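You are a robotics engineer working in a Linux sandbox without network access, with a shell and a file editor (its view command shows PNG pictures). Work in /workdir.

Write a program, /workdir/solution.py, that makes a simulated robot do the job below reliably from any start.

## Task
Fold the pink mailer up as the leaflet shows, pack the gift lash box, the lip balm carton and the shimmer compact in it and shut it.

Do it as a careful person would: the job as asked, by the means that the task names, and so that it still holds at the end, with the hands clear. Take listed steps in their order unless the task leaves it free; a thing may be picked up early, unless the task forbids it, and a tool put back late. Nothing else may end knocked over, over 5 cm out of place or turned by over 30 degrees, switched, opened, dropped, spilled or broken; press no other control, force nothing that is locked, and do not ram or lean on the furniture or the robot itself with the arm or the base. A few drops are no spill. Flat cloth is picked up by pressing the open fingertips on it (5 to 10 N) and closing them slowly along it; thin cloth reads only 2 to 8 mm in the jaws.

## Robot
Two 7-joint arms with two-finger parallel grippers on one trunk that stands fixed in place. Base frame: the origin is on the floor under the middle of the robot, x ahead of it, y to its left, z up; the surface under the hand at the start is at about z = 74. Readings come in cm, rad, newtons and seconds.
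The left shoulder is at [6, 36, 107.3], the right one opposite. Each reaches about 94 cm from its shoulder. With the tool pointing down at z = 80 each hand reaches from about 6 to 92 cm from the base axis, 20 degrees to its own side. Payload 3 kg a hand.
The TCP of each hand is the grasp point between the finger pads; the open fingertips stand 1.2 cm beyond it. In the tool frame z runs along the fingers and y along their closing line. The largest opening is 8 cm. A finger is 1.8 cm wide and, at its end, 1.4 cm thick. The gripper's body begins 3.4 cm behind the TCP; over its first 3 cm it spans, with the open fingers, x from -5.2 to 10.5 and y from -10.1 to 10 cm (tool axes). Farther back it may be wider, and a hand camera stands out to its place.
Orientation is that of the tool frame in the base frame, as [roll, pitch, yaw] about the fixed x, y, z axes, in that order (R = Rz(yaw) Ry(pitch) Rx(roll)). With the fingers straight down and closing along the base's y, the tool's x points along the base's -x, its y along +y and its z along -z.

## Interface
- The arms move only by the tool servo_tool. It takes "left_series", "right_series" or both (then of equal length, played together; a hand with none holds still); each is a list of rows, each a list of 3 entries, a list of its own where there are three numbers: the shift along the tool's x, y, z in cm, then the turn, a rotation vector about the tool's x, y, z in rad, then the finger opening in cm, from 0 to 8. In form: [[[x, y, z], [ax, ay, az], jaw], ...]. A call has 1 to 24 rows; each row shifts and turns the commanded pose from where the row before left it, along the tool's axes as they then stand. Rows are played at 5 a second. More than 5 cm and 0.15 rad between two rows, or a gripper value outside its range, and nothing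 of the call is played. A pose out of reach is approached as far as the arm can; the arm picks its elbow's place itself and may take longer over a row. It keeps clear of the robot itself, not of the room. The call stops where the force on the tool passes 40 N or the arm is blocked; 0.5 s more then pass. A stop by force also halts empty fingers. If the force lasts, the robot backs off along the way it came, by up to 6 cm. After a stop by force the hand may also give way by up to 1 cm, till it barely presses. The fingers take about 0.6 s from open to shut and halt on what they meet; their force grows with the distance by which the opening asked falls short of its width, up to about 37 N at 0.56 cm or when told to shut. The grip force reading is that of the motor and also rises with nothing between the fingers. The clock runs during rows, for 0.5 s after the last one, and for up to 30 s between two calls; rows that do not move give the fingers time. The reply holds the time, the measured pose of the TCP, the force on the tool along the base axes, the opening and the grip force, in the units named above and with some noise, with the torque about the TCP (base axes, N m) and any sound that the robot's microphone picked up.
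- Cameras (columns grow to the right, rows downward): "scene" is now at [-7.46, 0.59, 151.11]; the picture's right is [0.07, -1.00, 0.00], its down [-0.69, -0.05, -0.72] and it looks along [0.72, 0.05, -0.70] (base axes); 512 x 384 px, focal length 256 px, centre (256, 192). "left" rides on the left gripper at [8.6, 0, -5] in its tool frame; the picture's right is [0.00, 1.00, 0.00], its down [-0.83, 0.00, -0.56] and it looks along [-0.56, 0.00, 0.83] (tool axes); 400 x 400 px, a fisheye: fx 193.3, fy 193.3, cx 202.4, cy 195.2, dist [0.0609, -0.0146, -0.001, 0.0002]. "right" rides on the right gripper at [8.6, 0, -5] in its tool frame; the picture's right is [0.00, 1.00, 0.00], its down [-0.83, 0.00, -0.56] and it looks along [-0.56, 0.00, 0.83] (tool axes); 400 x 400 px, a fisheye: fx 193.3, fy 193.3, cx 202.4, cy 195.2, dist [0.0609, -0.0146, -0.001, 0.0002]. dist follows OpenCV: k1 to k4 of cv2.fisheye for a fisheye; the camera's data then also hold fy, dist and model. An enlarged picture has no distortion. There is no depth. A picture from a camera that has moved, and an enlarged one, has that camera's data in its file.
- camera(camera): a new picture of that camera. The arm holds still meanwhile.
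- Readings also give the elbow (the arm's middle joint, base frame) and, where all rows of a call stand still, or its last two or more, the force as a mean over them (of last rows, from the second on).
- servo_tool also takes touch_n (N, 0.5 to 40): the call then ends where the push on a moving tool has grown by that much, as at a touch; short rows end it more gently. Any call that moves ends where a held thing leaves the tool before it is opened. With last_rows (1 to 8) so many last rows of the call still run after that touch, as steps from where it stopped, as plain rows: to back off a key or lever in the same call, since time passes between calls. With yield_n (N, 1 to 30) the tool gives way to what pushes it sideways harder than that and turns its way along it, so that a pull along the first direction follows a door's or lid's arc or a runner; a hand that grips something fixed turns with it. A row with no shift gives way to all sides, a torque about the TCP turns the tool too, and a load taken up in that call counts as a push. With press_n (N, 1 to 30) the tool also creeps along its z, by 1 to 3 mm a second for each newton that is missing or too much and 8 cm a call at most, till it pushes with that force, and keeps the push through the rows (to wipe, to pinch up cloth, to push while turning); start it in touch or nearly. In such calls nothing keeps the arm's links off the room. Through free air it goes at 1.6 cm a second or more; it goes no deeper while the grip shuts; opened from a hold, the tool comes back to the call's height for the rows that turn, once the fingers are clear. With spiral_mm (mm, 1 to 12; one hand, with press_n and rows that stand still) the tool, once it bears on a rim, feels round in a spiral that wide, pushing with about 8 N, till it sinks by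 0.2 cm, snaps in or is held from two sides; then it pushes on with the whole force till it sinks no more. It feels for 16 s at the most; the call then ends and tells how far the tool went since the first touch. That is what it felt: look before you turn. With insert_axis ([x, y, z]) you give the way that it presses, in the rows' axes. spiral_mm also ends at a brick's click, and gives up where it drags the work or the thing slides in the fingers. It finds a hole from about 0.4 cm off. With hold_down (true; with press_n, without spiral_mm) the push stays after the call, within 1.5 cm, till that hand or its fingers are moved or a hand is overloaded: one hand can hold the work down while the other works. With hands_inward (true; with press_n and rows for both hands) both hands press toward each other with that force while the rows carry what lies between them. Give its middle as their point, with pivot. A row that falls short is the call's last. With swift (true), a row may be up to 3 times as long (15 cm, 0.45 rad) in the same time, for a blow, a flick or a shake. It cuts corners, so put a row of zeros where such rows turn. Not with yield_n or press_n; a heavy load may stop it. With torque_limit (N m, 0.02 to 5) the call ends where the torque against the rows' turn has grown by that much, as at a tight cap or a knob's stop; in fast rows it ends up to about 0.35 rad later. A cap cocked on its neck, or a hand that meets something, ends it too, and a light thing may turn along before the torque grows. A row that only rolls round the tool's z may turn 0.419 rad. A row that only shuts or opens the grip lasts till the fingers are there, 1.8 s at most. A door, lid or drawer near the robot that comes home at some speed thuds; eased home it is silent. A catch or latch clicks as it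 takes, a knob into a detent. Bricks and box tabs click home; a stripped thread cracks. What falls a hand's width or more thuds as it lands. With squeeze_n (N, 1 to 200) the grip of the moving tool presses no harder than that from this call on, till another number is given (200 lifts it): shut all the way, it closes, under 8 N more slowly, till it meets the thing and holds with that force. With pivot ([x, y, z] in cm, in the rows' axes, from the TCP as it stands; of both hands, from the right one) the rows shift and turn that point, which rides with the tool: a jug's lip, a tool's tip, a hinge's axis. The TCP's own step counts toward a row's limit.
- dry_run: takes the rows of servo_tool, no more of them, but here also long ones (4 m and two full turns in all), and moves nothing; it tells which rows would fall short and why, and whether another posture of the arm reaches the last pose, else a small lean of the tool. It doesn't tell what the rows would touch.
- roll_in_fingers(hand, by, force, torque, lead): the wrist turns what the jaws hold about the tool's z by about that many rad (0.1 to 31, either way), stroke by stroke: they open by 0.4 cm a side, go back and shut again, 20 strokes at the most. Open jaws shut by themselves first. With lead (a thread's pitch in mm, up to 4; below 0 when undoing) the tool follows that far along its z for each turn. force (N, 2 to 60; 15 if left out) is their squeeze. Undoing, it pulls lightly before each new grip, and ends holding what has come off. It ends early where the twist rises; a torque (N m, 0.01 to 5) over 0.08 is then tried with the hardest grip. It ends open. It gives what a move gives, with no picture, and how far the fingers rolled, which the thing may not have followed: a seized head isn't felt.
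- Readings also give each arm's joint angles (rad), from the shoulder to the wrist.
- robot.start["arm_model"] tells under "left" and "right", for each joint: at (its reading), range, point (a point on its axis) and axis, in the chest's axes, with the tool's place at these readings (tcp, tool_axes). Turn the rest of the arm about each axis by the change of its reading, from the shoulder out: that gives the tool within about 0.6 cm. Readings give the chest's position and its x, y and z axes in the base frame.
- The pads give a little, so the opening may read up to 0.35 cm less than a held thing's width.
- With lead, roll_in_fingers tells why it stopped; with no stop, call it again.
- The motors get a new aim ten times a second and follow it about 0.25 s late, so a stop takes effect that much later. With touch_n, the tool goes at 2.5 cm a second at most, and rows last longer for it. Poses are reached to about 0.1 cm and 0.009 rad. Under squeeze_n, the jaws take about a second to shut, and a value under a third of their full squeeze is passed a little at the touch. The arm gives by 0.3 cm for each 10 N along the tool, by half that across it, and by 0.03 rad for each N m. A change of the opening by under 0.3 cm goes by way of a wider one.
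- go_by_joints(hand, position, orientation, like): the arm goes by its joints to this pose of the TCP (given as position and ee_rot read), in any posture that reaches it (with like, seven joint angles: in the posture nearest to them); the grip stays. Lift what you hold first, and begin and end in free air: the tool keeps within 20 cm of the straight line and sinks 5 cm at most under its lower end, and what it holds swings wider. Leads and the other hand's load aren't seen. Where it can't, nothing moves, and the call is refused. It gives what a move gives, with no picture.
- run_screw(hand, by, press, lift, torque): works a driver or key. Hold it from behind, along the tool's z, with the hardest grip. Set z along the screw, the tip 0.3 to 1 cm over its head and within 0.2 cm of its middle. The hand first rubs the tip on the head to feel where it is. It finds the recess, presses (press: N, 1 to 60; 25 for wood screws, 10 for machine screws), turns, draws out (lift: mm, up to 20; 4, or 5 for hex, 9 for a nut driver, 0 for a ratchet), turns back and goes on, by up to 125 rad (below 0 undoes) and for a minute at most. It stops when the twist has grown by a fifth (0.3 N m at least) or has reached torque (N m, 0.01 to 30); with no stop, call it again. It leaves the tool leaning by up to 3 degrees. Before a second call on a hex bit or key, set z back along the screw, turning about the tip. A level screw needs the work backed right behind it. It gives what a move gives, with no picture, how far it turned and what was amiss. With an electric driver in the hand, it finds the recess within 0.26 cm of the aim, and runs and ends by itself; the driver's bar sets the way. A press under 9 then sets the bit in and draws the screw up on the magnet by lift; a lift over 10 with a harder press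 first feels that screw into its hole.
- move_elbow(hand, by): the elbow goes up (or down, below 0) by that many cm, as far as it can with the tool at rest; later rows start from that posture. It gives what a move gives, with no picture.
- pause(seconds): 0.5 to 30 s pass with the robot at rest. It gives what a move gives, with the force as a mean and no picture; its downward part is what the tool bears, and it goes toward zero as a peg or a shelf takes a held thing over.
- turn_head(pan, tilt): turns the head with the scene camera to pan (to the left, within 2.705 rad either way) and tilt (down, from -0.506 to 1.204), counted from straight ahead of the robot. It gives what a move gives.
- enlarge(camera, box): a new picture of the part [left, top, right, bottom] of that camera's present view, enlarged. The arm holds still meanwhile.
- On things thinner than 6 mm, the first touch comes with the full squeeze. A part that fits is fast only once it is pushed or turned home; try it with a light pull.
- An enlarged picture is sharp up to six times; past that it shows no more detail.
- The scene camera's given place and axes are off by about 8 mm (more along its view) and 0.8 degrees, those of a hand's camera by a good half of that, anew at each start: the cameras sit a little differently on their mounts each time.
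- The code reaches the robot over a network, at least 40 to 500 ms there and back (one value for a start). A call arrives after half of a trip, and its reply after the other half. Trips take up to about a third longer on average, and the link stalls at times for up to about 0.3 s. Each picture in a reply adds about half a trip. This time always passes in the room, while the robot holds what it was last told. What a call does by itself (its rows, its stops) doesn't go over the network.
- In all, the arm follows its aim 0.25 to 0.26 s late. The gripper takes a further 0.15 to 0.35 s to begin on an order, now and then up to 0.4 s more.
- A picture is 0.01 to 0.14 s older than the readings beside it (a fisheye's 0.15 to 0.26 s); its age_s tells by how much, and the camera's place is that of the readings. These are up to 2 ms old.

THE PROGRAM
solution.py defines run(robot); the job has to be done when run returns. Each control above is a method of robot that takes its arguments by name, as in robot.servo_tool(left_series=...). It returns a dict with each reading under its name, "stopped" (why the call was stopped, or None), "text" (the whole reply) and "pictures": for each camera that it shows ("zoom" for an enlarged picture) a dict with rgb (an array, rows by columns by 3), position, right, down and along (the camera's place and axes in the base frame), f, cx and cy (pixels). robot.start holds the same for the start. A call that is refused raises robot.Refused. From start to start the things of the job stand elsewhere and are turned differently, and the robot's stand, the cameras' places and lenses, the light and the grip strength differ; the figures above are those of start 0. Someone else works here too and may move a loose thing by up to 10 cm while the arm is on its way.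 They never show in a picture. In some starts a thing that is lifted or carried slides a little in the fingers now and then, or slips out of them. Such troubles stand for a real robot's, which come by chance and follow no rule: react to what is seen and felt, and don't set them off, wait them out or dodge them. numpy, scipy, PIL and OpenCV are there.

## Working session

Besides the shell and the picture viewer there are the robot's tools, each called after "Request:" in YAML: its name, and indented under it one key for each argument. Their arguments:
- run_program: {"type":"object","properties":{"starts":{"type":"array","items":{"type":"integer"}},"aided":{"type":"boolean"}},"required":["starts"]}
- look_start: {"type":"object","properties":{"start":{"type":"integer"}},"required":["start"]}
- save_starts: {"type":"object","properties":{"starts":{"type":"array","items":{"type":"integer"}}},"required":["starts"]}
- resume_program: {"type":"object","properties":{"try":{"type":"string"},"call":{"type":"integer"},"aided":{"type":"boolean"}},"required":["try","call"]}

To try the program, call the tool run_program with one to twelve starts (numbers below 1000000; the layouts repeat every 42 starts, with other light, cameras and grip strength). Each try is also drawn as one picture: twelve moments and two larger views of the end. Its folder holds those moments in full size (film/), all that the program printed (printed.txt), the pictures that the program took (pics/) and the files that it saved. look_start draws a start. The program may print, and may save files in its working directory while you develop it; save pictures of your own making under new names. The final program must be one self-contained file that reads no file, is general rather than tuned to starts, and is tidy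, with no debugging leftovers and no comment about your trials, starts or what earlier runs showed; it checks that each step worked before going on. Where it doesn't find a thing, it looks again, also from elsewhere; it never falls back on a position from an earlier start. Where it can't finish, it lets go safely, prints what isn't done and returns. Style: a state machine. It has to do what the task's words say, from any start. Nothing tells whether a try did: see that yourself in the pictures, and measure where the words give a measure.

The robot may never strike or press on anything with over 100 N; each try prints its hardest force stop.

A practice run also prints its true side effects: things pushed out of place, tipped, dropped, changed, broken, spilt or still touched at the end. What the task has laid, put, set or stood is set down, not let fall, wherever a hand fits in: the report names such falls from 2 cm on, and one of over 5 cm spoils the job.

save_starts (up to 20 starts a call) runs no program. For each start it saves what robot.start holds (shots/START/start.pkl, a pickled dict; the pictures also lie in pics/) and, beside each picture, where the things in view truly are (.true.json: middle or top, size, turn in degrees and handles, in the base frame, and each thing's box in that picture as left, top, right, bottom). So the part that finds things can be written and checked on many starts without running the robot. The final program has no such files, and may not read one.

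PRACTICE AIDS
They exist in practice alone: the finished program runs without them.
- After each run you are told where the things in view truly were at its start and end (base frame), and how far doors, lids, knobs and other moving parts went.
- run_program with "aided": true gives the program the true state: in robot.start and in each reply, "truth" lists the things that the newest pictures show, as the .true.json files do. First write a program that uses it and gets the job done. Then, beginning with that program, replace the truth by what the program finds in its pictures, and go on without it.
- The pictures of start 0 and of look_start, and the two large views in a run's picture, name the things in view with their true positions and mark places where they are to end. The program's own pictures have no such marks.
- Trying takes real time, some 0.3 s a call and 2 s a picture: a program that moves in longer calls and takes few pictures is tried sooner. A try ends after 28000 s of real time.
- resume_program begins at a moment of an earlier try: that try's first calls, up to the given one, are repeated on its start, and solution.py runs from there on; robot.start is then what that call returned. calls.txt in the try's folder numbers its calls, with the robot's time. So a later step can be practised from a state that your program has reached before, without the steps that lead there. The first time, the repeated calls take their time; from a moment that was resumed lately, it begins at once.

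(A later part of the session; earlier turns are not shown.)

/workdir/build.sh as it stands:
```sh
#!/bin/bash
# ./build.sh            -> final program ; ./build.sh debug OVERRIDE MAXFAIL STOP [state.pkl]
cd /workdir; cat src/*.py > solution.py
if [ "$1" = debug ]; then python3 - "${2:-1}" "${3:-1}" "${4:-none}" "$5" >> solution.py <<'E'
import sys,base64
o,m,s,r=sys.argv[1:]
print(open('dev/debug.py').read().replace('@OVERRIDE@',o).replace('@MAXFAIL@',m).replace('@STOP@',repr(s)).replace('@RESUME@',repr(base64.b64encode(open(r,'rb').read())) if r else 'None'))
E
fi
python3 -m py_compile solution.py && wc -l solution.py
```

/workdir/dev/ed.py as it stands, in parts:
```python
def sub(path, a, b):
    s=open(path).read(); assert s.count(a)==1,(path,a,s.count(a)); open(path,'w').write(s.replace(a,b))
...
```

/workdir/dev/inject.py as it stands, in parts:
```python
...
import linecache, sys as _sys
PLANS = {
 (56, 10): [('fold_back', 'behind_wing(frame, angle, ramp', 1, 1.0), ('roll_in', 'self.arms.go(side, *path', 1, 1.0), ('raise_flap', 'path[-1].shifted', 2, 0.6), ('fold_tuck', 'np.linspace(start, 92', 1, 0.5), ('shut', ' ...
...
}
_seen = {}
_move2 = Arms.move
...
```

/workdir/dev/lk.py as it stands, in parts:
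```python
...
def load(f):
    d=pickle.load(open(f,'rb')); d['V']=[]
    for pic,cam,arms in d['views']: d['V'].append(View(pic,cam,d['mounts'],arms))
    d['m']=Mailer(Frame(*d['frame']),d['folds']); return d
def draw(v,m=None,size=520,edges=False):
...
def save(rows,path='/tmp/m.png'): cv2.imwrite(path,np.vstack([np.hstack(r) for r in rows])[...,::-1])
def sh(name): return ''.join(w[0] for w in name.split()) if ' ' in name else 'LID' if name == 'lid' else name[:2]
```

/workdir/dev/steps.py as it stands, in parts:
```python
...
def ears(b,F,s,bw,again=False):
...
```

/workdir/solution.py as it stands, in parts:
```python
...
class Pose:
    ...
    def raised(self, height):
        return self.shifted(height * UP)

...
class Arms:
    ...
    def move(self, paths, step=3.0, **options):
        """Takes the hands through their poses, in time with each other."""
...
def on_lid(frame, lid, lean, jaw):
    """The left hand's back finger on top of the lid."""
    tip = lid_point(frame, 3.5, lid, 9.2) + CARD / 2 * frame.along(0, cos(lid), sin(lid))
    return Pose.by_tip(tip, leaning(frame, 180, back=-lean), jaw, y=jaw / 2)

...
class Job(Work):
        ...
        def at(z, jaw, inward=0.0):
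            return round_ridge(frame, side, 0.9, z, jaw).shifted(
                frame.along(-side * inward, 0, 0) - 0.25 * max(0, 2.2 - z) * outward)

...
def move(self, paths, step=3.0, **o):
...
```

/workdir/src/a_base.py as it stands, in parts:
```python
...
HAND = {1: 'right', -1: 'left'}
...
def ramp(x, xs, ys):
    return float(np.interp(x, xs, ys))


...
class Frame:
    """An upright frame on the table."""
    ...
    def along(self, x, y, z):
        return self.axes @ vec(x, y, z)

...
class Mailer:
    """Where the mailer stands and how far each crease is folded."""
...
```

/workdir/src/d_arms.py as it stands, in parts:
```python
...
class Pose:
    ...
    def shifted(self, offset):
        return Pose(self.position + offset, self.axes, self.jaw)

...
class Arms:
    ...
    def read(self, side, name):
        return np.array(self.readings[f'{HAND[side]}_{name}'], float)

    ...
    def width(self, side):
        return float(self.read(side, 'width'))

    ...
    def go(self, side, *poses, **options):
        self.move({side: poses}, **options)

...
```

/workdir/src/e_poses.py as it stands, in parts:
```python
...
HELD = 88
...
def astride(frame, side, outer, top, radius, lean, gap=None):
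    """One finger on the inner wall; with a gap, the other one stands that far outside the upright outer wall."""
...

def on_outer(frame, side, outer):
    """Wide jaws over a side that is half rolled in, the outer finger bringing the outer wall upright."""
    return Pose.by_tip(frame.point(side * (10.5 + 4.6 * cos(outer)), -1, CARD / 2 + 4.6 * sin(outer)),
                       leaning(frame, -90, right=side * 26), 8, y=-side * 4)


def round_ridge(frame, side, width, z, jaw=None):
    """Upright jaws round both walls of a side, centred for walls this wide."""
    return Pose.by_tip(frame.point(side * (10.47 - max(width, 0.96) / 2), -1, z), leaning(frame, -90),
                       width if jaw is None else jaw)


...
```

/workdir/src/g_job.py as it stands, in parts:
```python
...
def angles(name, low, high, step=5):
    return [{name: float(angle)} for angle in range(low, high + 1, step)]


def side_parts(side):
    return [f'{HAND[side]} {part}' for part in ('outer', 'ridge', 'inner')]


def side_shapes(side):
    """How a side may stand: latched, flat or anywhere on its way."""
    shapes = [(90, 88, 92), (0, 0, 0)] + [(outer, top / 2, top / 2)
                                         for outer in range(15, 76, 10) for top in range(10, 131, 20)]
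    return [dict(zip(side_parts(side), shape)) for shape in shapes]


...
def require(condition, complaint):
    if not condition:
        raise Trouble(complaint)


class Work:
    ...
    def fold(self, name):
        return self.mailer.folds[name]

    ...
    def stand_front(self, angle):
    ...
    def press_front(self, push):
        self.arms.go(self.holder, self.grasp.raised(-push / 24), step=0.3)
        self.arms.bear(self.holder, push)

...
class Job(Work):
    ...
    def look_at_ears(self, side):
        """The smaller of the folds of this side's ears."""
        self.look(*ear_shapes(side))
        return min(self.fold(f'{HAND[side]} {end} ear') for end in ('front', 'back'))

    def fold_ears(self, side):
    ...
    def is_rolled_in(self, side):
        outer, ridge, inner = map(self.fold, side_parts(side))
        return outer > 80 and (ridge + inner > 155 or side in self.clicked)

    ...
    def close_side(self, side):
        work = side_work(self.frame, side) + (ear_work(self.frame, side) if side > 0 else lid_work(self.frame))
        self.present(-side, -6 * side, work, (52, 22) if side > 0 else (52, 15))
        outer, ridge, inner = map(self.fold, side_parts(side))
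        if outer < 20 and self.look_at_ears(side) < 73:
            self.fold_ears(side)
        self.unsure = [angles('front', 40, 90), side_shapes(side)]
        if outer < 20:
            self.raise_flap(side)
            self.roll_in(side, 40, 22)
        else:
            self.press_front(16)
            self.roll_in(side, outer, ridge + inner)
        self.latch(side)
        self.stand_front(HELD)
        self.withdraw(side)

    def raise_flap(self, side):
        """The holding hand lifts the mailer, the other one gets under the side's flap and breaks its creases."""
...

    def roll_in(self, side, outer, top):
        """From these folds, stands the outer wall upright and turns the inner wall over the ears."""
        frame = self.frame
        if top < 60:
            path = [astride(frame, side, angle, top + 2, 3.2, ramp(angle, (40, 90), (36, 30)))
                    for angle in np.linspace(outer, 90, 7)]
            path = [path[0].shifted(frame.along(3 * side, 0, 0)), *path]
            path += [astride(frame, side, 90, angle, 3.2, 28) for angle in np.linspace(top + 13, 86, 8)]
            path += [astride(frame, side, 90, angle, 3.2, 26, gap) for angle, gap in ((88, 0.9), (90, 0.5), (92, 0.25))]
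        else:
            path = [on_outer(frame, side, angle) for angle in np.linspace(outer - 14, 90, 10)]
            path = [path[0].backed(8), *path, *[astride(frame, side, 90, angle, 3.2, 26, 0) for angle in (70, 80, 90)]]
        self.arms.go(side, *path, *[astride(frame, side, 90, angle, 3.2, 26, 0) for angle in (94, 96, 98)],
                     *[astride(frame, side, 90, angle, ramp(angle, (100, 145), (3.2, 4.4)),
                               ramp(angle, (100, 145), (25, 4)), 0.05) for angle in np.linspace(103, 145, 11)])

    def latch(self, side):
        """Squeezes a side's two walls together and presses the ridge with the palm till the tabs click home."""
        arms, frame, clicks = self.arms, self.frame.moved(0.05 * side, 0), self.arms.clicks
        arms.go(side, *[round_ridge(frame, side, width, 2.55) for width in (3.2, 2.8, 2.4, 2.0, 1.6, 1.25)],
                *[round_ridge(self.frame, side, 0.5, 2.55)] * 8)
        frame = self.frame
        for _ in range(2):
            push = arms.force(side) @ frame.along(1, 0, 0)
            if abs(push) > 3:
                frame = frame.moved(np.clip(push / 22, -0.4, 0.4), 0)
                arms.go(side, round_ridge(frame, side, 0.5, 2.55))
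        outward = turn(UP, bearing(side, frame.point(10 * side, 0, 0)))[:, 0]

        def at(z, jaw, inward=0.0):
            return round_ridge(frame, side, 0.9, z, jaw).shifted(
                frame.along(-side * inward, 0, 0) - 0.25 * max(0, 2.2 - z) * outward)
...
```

```bash
cd /workdir && cat src/b_vision.py | sed -n 120,277p; cat dev/lk.py
```

```text
        level = np.where(free, inside, np.minimum(inside, outside))
        fall = level - np.where(free, outside, profile(0 * flank))
        clarity = fall / (level + 6) * np.where(free, 1, 2)
        merit = np.where(abs(steps) <= spans[:, None], fall * np.maximum(clarity, 0), 0)
        best = (merit * (1 - 0.4 * (steps / spans[:, None]) ** 2)).argmax(1).clip(1, len(steps) - 2)
        rows = np.arange(len(best))
        before, peak, after = (fall[rows, best + k] for k in (-1, 0, 1))
        fine = np.clip((after - before) / np.maximum(2 * (2 * peak - before - after), 1e-3), -1, 1)
        return steps[best] + 0.5 * fine, np.where(peak > 6, np.clip(clarity[rows, best] * 3 - 0.75, 0, 1), 0)

    def support(self, reach=0.15):
        """How many of the points lie on a pink edge."""
        offset, clarity = self.match(reach)
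        return (clarity * np.exp(-0.5 * (offset / np.maximum(reach * self.scale, 1.5)) ** 2)).sum()


def place_mailer(mailer, view, reach, yaw_reach):
    """The place near the mailer's at which its outline best encloses the view's pink."""
    edges = Edges(mailer, view, clear=1.2)
    every = max(1, edges.free.sum() // 90)
    points, outward = edges.points[edges.free][::every], edges.outward[edges.free][::every]
    if len(points) < 10:
        return mailer
    probes = mailer.frame.to_local(np.array([points - outward, points + 1.2 * outward]))
    grid = np.arange(-reach, reach + 0.1, 1.0)
    shifts = np.array([(x, y, 0) for x in grid for y in grid])
    best = -np.inf, mailer.frame
    for yaw in mailer.frame.yaw + np.arange(-yaw_reach, yaw_reach + 0.1, 3):
        turned = Frame(mailer.frame.x, mailer.frame.y, yaw).to_base(probes)
        seen = view.sample(view.is_pink, view.project(turned + shifts[:, None, None])).mean(2)
        scores = seen[:, 0] - seen[:, 1]
        if scores.max() > best[0]:
            best = scores.max(), Frame(*(mailer.frame.origin + shifts[scores.argmax()])[:2], wrap(yaw))
    return mailer.but(frame=best[1])


def fit_mailer(mailer, views, folds=(), cameras=(), reaches=(1.5, 0.8, 0.4, 0.25), panels=None):
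    """Fits the mailer's place, the named folds and the named cameras' mounting errors to the views' edges."""
    mounts = views[0].mounts
    start = np.r_[mailer.frame.x, mailer.frame.y, mailer.frame.yaw, [mailer.folds[name] for name in folds],
                  np.zeros(6 * len(cameras))]
    doubt = np.concatenate([vec(5, 5, 15), np.full(len(folds), 6.0)] + [MOUNT_DOUBT[name] for name in cameras])

    def unpack(values):
        errors = values[3 + len(folds):].reshape(-1, 6)
        return (mailer.but(dict(zip(folds, values[3:])), Frame(*values[:3])), mounts | dict(zip(cameras, errors)))

    values = np.concatenate([start[:3 + len(folds)]] + [mounts[name] for name in cameras])
    for reach in reaches:
        all_edges = [Edges(unpack(values)[0], view, panels) for view in views]
        offsets, clarity = map(np.concatenate, zip(*[edges.match(reach) for edges in all_edges]))
        width = np.concatenate([np.maximum(0.3 * reach * edges.scale, 0.4) for edges in all_edges])

        def misses(trial):
            shape, errors = unpack(trial)
            return np.concatenate([((edges.view.project(edges.points_of(shape), errors) - edges.pixels)
                                    * edges.normal).sum(1) for edges in all_edges]) - offsets

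        miss = misses(values)
        slopes = np.transpose([(misses(values + 0.01 * step) - miss) / 0.01 for step in np.eye(len(values))])
        change = np.zeros(len(values))
        for spread in (4, 2, 1, 1, 1):
            weights = clarity / (width ** 2 + ((miss + slopes @ change) / spread) ** 2)
            change = np.linalg.solve((slopes.T * weights) @ slopes + np.diag(doubt ** -2.0),
                                     (start - values) / doubt ** 2 - (slopes.T * weights) @ miss)
        values = values + change
        mounts.update(unpack(values)[1])
    return unpack(values)[0]


def agreement(mailer, views, panels=None):
    """The part of the expected edges that the views bear out."""
    all_edges = [Edges(mailer, view, panels) for view in views]
    return sum(edges.support(0.25) for edges in all_edges) / max(sum(len(edges.flat) for edges in all_edges), 8)


def likeliest(mailer, views, choices):
    """The mailer with that one of the sets of folds which the views bear out best."""
    panels = list(dict.fromkeys(member for name in choices[0] for member in family(name)))

    def score(folds):
        all_edges = [Edges(mailer.but(folds), view, panels) for view in views]
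        return sum(edges.support(0.35) - 0.3 * len(edges.flat) for edges in all_edges)

    return mailer.but(max(choices, key=score))


def search_mailer(view, folds=None):
    """The rough place of a mailer with these folds, wherever on the table it is."""
    pink, places = view.from_above(view.is_pink, (62, 10), (42, 62), TABLE, 1.0)
    centre = places.reshape(-1, 3)[cv2.blur(pink, (25, 25)).argmax()]
    guesses = [place_mailer(Mailer(Frame(*centre[:2], yaw).moved(0, -4), folds), view, 10 if folds else 7, 15)
               for yaw in range(0, 360, 30)]
    guesses = [fit_mailer(guess, [view], reaches=(2.5, 1.5, 0.8)) for guess in guesses]
    return max(guesses, key=lambda guess: Edges(guess, view).support(0.5))


class Eyes:
    """The three cameras, and their mounting errors as far as these are known."""

    def __init__(self, arms):
        self.arms, self.overview = arms, None
        self.mounts = {camera: np.zeros(6) for camera in MOUNT_DOUBT}

    def view(self, camera):
        return View(self.arms.call('camera', camera=camera)['pictures'][camera], camera, self.mounts, self.arms.balls())

    def turn_head(self, pan, tilt):
        self.arms.call('turn_head', pan=pan, tilt=tilt)
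        self.overview = self.view('scene')

    def zoom(self, point, half):
        """An enlarged picture from the head, reaching this far to both sides of the point."""
        eye, axes = self.overview.pose()
        size = vec(*self.overview.pink.shape[::-1])
        reach = np.minimum(self.overview.picture['f'] * half / ((point - eye) @ axes[2]) * vec(1, 0.75), size / 2)
        middle = np.clip(self.overview.project(point), reach, size - reach)
        reply = self.arms.call('enlarge', camera='scene', box=[*(middle - reach).tolist(), *(middle + reach).tolist()])
        return View(reply['pictures']['zoom'], 'scene', self.mounts, self.arms.balls())

    def over_table(self):
        return self.zoom(vec(62, 5, TABLE), 62)

    def over_gifts(self):
        return self.zoom(vec(58, -22, TABLE), 42)

    def round_mailer(self, mailer):
        """A view of the mailer from each camera, the head's first."""
        corners = np.vstack(mailer.outlines())
        middle = (corners.min(0) + corners.max(0)) / 2
        half = np.linalg.norm(corners - middle, axis=1).max() + 7
        return [self.zoom(middle, half)] + [self.view(hand) for hand in HAND.values()]

    def calibrate(self, mailer, hand_views, head_view):
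        """Finds the cameras' mounting errors from several views of the flat blank; gives the blank's place."""
        mailer = fit_mailer(place_mailer(mailer, hand_views[0], 8, 12), hand_views[:1])
        mailer = fit_mailer(mailer, hand_views, cameras=('left', 'right'), reaches=(2, 1.2, 0.7, 0.4, 0.25, 0.25))
        seen = fit_mailer(place_mailer(mailer, head_view, 5, 6), [head_view])
        self.mounts['scene'][:3] += head_view.given_axes @ (mailer.frame.origin - seen.frame.origin)
        return fit_mailer(mailer, hand_views + [head_view], cameras=tuple(MOUNT_DOUBT),
                          reaches=(1.5, 0.8, 0.4, 0.25, 0.25))


def follow_mailer(mailer, views, doubts, loose, cameras=()):
    """The mailer as the views show it. Each doubt lists sets of folds to choose among; loose folds are refined."""
    unsure = {member for choices in doubts for name in choices[0] for member in family(name)}
    sure = [name for name in PANELS if name not in unsure]
    best = -1.0, mailer
    for reach, yaw_reach in ((0, 0), (4, 12), (12, 36)):
        trial = place_mailer(mailer, views[0], reach, yaw_reach) if reach else mailer
        trial = fit_mailer(trial, views, reaches=(1.5, 0.8, 0.5), panels=sure)
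        for choices in doubts:
            trial = likeliest(trial, views, choices)
        trial = fit_mailer(trial, views, loose, cameras, reaches=(0.8, 0.5, 0.3, 0.25))
        best = max(best, (agreement(trial, views), trial), key=lambda pair: pair[0])
        if best[0] > 0.5:
            break
    return best[1]
"""offline access to recorded looks"""
import glob,pickle,sys,os
for f in sorted(glob.glob('src/*.py')): exec(compile(open(f).read(),f,'exec'))
np.set_printoptions(precision=2,suppress=True,linewidth=200)
def load(f):
    d=pickle.load(open(f,'rb')); d['V']=[]
    for pic,cam,arms in d['views']: d['V'].append(View(pic,cam,d['mounts'],arms))
    d['m']=Mailer(Frame(*d['frame']),d['folds']); return d
def draw(v,m=None,size=520,edges=False):
    img=np.clip(v.rgb,0,255).astype(np.uint8); k=size/img.shape[1]; img=cv2.resize(img,None,fx=k,fy=k,interpolation=cv2.INTER_CUBIC)
    if m is not None:
        if edges:
            E=Edges(m,v); o,c=E.match(0.35)
            for p,cl,fr in zip(E.pixels,c,E.free): cv2.circle(img,tuple(np.int32((p+.5)*k).tolist()),1,(0,255,0) if cl>.5 else (0,0,255),-1)
        else:
            for o in m.outlines():
                pts=np.vstack([np.linspace(a,b,6) for a,b in zip(o,np.roll(o,-1,0))]); cv2.polylines(img,[np.int32((v.project(pts)+.5)*k)],True,(0,255,0),1)
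    out=np.zeros((size,size,3),np.uint8); out[:img.shape[0]]=img[:size]; return out
def save(rows,path='/tmp/m.png'): cv2.imwrite(path,np.vstack([np.hstack(r) for r in rows])[...,::-1])
def sh(name): return ''.join(w[0] for w in name.split()) if ' ' in name else 'LID' if name == 'lid' else name[:2]
```

```bash
cd /workdir && cat > /tmp/a.py <<'EOF'
exec(open('dev/lk.py').read())
rows=[]
for f in ('runs/065_start43/look13.pkl','runs/065_start87/look14.pkl','runs/065_start87/look15.pkl'):
    d=load(f); m=Mailer(Frame(*d['true']),d['folds']|d['true_folds'])
    print(f,{sh(k):round(v) for k,v in d['true_folds'].items()}, {sh(k):round(v) for k,v in d['folds'].items() if abs(v)>3})
    rows.append([draw(v,None,480) for v in d['V']])
save(rows)
EOF
python3 /tmp/a.py
```

```text
runs/065_start43/look13.pkl {'ri': 53, 'rr': 32, 'li': 0, 'rw': 0, 'lw': 1, 'lr': 0, 'lfe': 87, 'rfe': 86, 'ro': 50, 'lo': 0, 'rbe': 85} {'fr': 90, 'ba': 77, 'rfe': 86, 'rbe': 86, 'ro': 45, 'rr': 65, 'ri': 65, 'lfe': 92, 'lbe': 83}
runs/065_start87/look14.pkl {'ri': 1, 'rr': 36, 'li': 0, 'rw': 0, 'lfe': 88, 'ro': 49, 'rfe': 87, 'lr': 0, 'lw': 1, 'lo': 0, 'rbe': 84} {'fr': 50, 'ba': 78, 'rfe': 88, 'rbe': 85, 'ro': 45, 'rr': 65, 'ri': 65, 'lfe': 89, 'lbe': 82}
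runs/065_start87/look15.pkl {'ri': 1, 'rr': 62, 'rw': 0, 'li': 0, 'lfe': 88, 'lr': 0, 'ro': 49, 'lw': 1, 'rfe': 87, 'lo': 0, 'rbe': 84} {'fr': 50, 'ba': 81, 'rfe': 87, 'rbe': 86, 'ro': 45, 'rr': 65, 'ri': 65, 'lfe': 88, 'lbe': 82}
```

View /tmp/m.png

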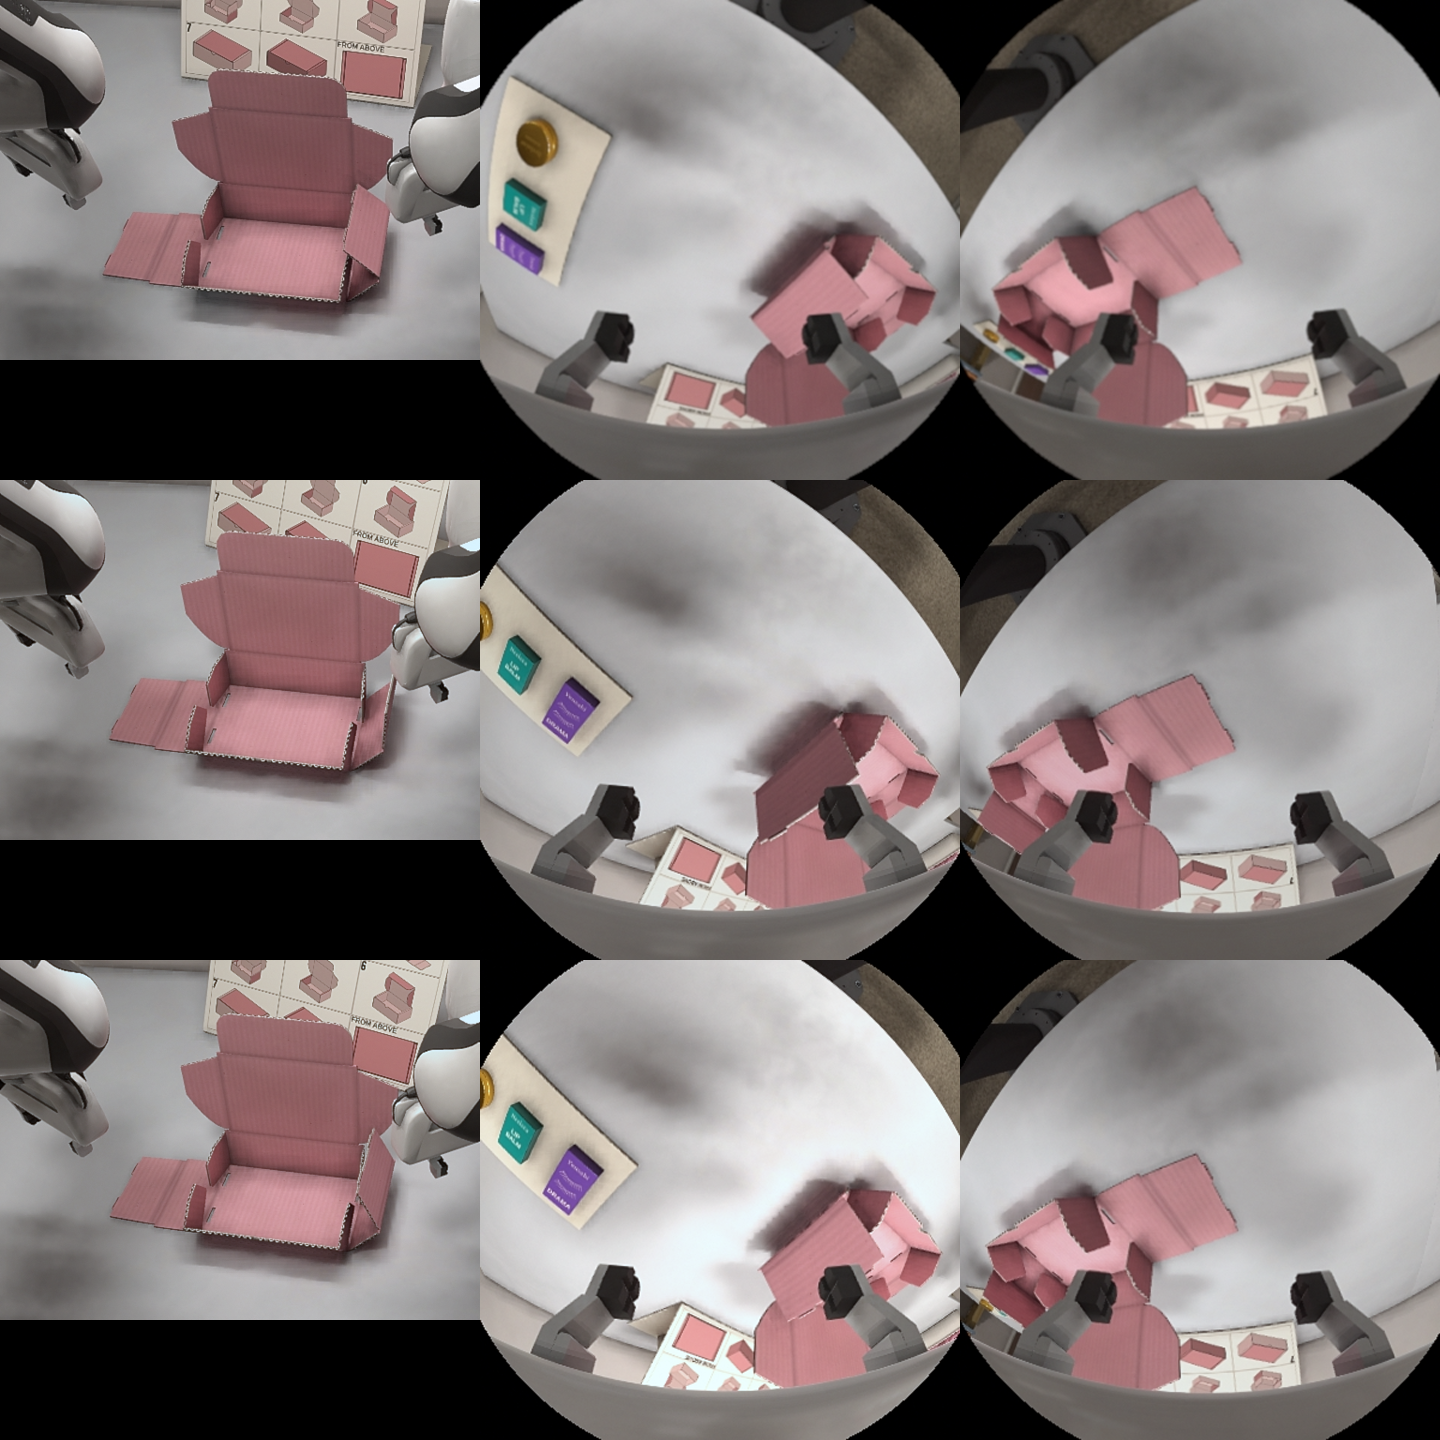

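```bash
cd /workdir && grep -h "latch:15[0-9][0-9]" runs/064_*/printed.txt | awk '{print $3}' | sort | uniq -c | head -3; for f in runs/064_*/printed.txt; do grep -A1 "roll_in:" $f | grep "latch:" | grep -o "w[0-9.]*/[0-9]*" | tr '\n' ' '; done; echo; python3 - <<'EOF'
import json,glob
for s in range(30):
    f=glob.glob(f'shots/{s}/pics/*scene.true.json')
    if not f: continue
    t=json.load(open(f[0])); t=t.get('things',t) if isinstance(t,dict) else t
    for x in t:
        if x['name']=='pink mailer': print(s,[round(v) for v in x['centre'][:2]],round(x['yaw']),end=' | ')
EOF
cat dev/ed.py
```

```text
     20 latch:1542
     10 latch:1549
     20 latch:1561
w1.81/22 w1.27/17 w0.86/18 w1.46/25 w0.90/12 w1.78/19 w1.48/17 w1.82/21 w0.88/18 w1.42/26 w0.90/18 w0.96/19 w0.93/24 w0.91/12 w1.59/17 w0.92/10 w2.05/17 w0.89/15 w1.88/19 
0 [69, 25] -5 | 1 [56, 10] -86 | 2 [54, 25] -91 | 3 [53, 16] -73 | 4 [49, 5] -26 | 5 [44, 10] -59 | 6 [60, 22] -53 | 7 [52, 6] -105 | 8 [56, 13] -14 | 9 [59, 0] -11 | 10 [54, 12] -85 | 11 [64, 21] -61 | 12 [53, 27] -149 | 13 [53, 20] 20 | 14 [56, 10] -59 | 15 [52, 14] -82 | 16 [40, 17] -67 | 17 [41, 29] -74 | 18 [49, 9] -86 | 19 [60, 14] -68 | 20 [59, 1] -4 | 21 [45, 14] -39 | 22 [59, 16] -46 | 23 [64, 1] -25 | 24 [55, 10] -55 | 25 [62, 16] 17 | 26 [55, 11] 28 | 27 [55, 8] -87 | 28 [51, 16] -84 | 29 [43, 26] -84 | def sub(path, a, b):
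    s=open(path).read(); assert s.count(a)==1,(path,a,s.count(a)); open(path,'w').write(s.replace(a,b))
A,B,C,R,P,F,G,H,D='src/a_base.py','src/b_vision.py','src/c_table.py','src/d_arms.py','src/e_poses.py','src/f_plan.py','src/g_job.py','src/h_run.py','dev/debug.py'
```

```bash
cd /workdir && cat > /tmp/e.py <<'EOF'
exec(open('dev/ed.py').read())
s=open(G).read()
a=s.index("        outer, ridge, inner = map(self.fold, side_parts(side))\n        if outer < 20 and self.look_at_ears")
b=s.index("        self.latch(side)\n        self.stand_front(HELD)")
s=s[:a]+'''        outer = self.fold(f'{HAND[side]} outer')
        if outer < 20 and self.look_at_ears(side) < 73:
            self.fold_ears(side)
        self.unsure = [angles('front', 40, 90), side_shapes(side)]
        if outer < 38:
            self.raise_flap(side)
            self.roll_in(side, 24)
        else:
            self.press_front(16)
            self.roll_in(side, 86)
'''+s[b:]
a=s.index("    def roll_in(self, side, outer, top):")
b=s.index("        self.arms.go(side, *path, *[astride(frame, side, 90, angle, 3.2, 26, 0) for angle in (94")
s=s[:a]+'''    def roll_in(self, side, top):
        """Stands a half-raised outer wall upright, the ridge folded this far, and turns the inner wall over the ears."""
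        frame = self.frame
        path = [astride(frame, side, 40, 24, 3.2, 36).shifted(frame.along(3 * side, 0, 0))]
        path += [astride(frame, side, angle, top, 3.2, ramp(angle, (40, 90), (36, 30)))
                 for angle in np.linspace(40, 90, 7)]
        path += [astride(frame, side, 90, angle, 3.2, 28) for angle in np.linspace(min(top + 11, 86), 86, 8)]
        path += [astride(frame, side, 90, angle, 3.2, 26, gap) for angle, gap in ((88, 0.9), (90, 0.5), (92, 0.25))]
'''+s[b:]
open(G,'w').write(s)
sub(G,'''                *[round_ridge(self.frame, side, 0.5, 2.55)] * 8)
        frame = self.frame
''','''                *[round_ridge(self.frame, side, 0.5, 2.55)] * 8)
        require(arms.width(side) < 2.9, 'the inner wall does not come down')
        frame = self.frame
''')
s=open(P).read()
a=s.index("def on_outer("); b=s.index("def round_ridge(")
open(P,'w').write(s[:a]+s[b:])
EOF
python3 /tmp/e.py; grep -n on_outer src/*.py; awk 'length>120' src/*.py; cat src/f_plan.py
```

```text
        """Stands a half-raised outer wall upright, the ridge folded this far, and turns the inner wall over the ears."""

# ---------------------------------------------------------------- finding room on the table

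STRETCH = 75.5
HAND_ROOM = 13.5


def crowding(corners, frame, gifts):
    """By how much these corners of the frame are too close to the gifts for a hand to pick them up."""
    gaps = [np.linalg.norm(corners - frame.to_local(gift.origin), axis=1).min() for gift in gifts]
    return HAND_ROOM - min(gaps + [HAND_ROOM])


class Footprint:
    """The room that the mailer and the hands at work on it take up, wherever on the table it is put."""

    CELL, HALF = 0.5, 80

    def __init__(self, frame, outlines, poses, table):
        self.obstacles, self.gaps = table.obstacles(), {}
        self.wrists = [(side, frame.to_local(pose.wrist())) for side, pose in poses]
        balls = np.vstack([pose.balls() for _, pose in poses])
        for height in self.obstacles:
            taken, top = np.zeros([round(2 * self.HALF / self.CELL)] * 2, np.uint8), TABLE + height + 0.5
            for outline in outlines:
                if outline[:, 2].min() < top:
                    cv2.fillConvexPoly(taken, self.cells(frame.to_local(outline)), 1)
            for ball in balls[balls[:, 2] - balls[:, 3] < top]:
                radius = np.sqrt(ball[3] ** 2 - max(ball[2] - top, 0) ** 2)
                cv2.circle(taken, self.cells(frame.to_local(ball[:3])).tolist(), round(radius / self.CELL), 1, -1)
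            outside, inside = (cv2.distanceTransform(area, cv2.DIST_L2, 3) for area in (1 - taken, taken))
            self.gaps[height] = self.CELL * (outside - inside) + (0.9 if height < TALL else 0)

    def cells(self, points):
        return np.int32(np.clip(points[..., :2] + self.HALF, 0, 2 * self.HALF - 1) / self.CELL + 0.5)

    def clearance(self, frame):
        cells = {height: self.cells(frame.to_local(points)) for height, points in self.obstacles.items()}
        return min(self.gaps[height][at[:, 1], at[:, 0]].min(initial=50) for height, at in cells.items())

    def stretch(self, frame):
        return max(np.linalg.norm(frame.to_base(wrist) - SHOULDER[side]) for side, wrist in self.wrists)

    def strain(self, frame):
        """Zero where the work has room and is within reach, and the larger the less that is so."""
        return max(2.5 - self.clearance(frame), 0) ** 2 + max(self.stretch(frame) - STRETCH, 0) ** 2


def choose_place(mailer, poses, wish, table, gifts=()):
    """Where the mailer should stand, square to the robot and near the wished place, for work with these poses."""
    footprint, corners = Footprint(mailer.frame, mailer.outlines(), poses, table), mailer.standing()

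    def cost(frame):
        return (2 * (footprint.strain(frame) + crowding(corners, frame, gifts) ** 2)
                + 5 * max(table.edge + 9 - frame.x, 0) ** 2
                + 0.1 * (frame.x - wish[0]) ** 2 + 0.02 * (frame.y - wish[1]) ** 2 + 0.06 * wrap(frame.yaw + 90) ** 2)

    best = min((Frame(x, y, yaw) for x in range(40, 62) for y in range(8, 44) for yaw in (-98, -90, -82)), key=cost)
    return mailer.frame if cost(mailer.frame) < cost(best) + 1.2 else best


def plan_route(mailer, side, grasp, goal, table):
    """Frames through which one hand drags the mailer to its goal, round whatever stands on the table."""
    start = mailer.frame
    footprint = Footprint(start, mailer.outlines(), [(side, grasp)], table)

    def route(via, spacing):
        return [first.toward(second, part) for first, second in ((start, via), (via, goal))
                for part in np.linspace(0, 1, int(first.gap(second, 20) / spacing) + 2)[1:]]

    def cost(via):
        frames = route(via, 4.0)
        return 0.05 * (start.gap(via) + via.gap(goal)) + np.max(
            [footprint.strain(frame) + max(table.edge + 7.5 - frame.x, 0) ** 2 for frame in frames]) + sum(
            max(1 - footprint.clearance(frame), 0) for frame in frames)

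    middle = start.toward(goal, 0.5)
    vias = [Frame(middle.x + x, middle.y + y, start.toward(goal, part).yaw)
            for x in range(-12, 13, 4) for y in range(-12, 13, 4) for part in (0, 0.5, 1)]
    return route(min(vias, key=cost), 2.0)


def choose_x(frame, work, wish, table):
    """Where along the front wall, with no finger in its notch, there is most room for the poses work(x)."""
    return min((-6, -4.4, 0, 4.4, 6),
               key=lambda x: Footprint(frame, [], work(x), table).strain(frame) + 0.02 * (x - wish) ** 2)


def push_for_fingers(gift, table):
    """How far a gift has to be pushed along its length for the fingers to fit between it and its neighbours."""
    frame = table.gifts[gift]

    def room(pose):
        tips = [pose.tip(x, way * (pose.jaw / 2 + y)) for x in (-0.9, 0.9) for y in (0, 1.6) for way in (-1, 1)]
        return min([other.distance(place, np.array(tips)) for other, place in table.gifts.items() if other is not gift]
                   + [1])

    def cost(push):
        return abs(push) - 10 * (room(grasp.shifted(frame.along(0, push, 0))) + room(behind_gift(gift, frame, push)))

    grasp = round_gift(gift, frame, 0)
    return 0 if room(grasp) > 0.2 else min(np.arange(-7.25, 7.3, 0.5), key=cost)


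def front_wall_work(frame, side, x):
    return [(side, at_edge(frame, x, 1, 7, 0)), (side, at_edge(frame, x, -1, 6, 0.6, 6, -5, 16)),
            (side, at_edge(frame, x, -1, 0, 4.85)), (-side, on_floor(frame, -side, -0.4 * x))]


def back_wall_work(frame):
    return [(-1, under_wing(frame, 18, 1.2, 45)), (-1, under_wing(frame, 13, 1.2, 45)), (-1, behind_wing(frame, 32)),
            (-1, behind_wing(frame, 150)), (1, round_front(frame, 1, 3, 58)), (1, amid_floor(frame)),
            (1, on_right_flap(frame)), (1, on_back(frame, 158))]


def ear_work(frame, side):
    return [(-side, round_front(frame, -side, -6 * side, HELD))] + [(side, pose) for pose in (
        [on_front_ear(frame, side, angle) for angle in (-14, 30, 72, 158)]
        + [behind_back_ear(frame, side, 80, angle) for angle in (-60, -30, 0, 38, 72)]
        + [behind_back_ear(frame, side, 90, -60).shifted(frame.along(6 * side, 0, 3))]
        + [on_back_ear(frame, side, 90, 149)])]


def side_work(frame, side):
    return [(-side, round_front(frame, -side, -6 * side, HELD)), (side, under_flap(frame, side, 26.5, 1.6)),
            (side, under_flap(frame, side, 21.8, 1.6)), (side, round_ridge(frame, side, 1, 2))] + [
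        (side, on_flap(frame, side, angle, 8)) for angle in (14, 25, 40)]


def lid_work(frame):
    return [(1, over_slot(frame, -5, 2.2)), (1, round_front(frame, 1, 5, HELD)), (1, on_ridge(frame, -0.5)),
            (1, round_wing(frame, 1, 0, 19, 3, 4)), (-1, on_tuck(frame, -4, 30, 0, 0))]
```

```bash
cd /workdir && python3 - <<'EOF'
exec(open('dev/ed.py').read())
sub(G,'"""Stands a half-raised outer wall upright, the ridge folded this far, and turns the inner wall over the ears."""','"""Stands the outer wall upright with the ridge folded this far, and turns the inner wall over the ears."""')
s=open('dev/inject.py').read()
a=s.index('PLANS = {'); b=s.index('_seen = {}')
s=s[:a]+'''RI = 'self.arms.go(side, *path'
PLANS = {
 (56, 10): [('roll_in', RI, 1, 1.0), ('raise_flap', 'path[-1].shifted', 2, 0.6), ('fold_tuck', 'np.linspace(start, 92', 1, 0.5), ('shut', '*path, step=1', 1, 0.45)],
 (54, 25): [('roll_in', RI, 1, 0.3), ('roll_in', RI, 3, 1.0), ('shut', '*path, step=1', 1, 1.0)],
 (53, 16): [('roll_in', RI, 1, 0.55), ('latch', 'at(z, 1.1) for z in (2.5', 2, 1.0), ('put_in', 'gift.slot, 9', 1, 0.6), ('fold_wing', 'closing[:-1]', 2, 1.0), ('shut', 'on_lid(frame, 92, 0, 6.5)', 1, 1.0)],
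 (40, 17): [('raise_flap', 'path[-1].shifted', 1, 1.0), ('latch', 'for width in (3.2', 1, 1.0), ('roll_in', RI, 3, 0.75), ('put_in', 'lifted.shifted', 2, 0.7), ('shut', '*path, step=1', 1, 0.2)],
 (64, 21): [('lift_front', 'edge - 6.3 + np.sqrt', 1, 0.6), ('start_back', 'arms.move({-1', 1, 0.5), ('raise_flap', 'path[-1].shifted', 1, 0.25), ('raise_flap', '21.8', 3, 1.0), ('shut', '(6.5, 6.1', 1, 0.3)],
 (44, 10): [('carry', 'self.grasp.raised(0.4)', 1, 0.5), ('fold_back', 'range(120, 137', 1, 0.5), ('fold_ears', '1.6 * out', 1, 0.6), ('fold_tuck', 'np.linspace(start, 92', 1, 1.0), ('shut', '*path, step=1', 1, 0.65)],
}
'''+s[b:]
open('dev/inject.py','w').write(s)
EOF
awk 'length>120' src/*.py; ./build.sh debug 0 14 none; cat dev/inject.py >> solution.py; python3 -m py_compile solution.py
```

```text
1938 solution.py
```

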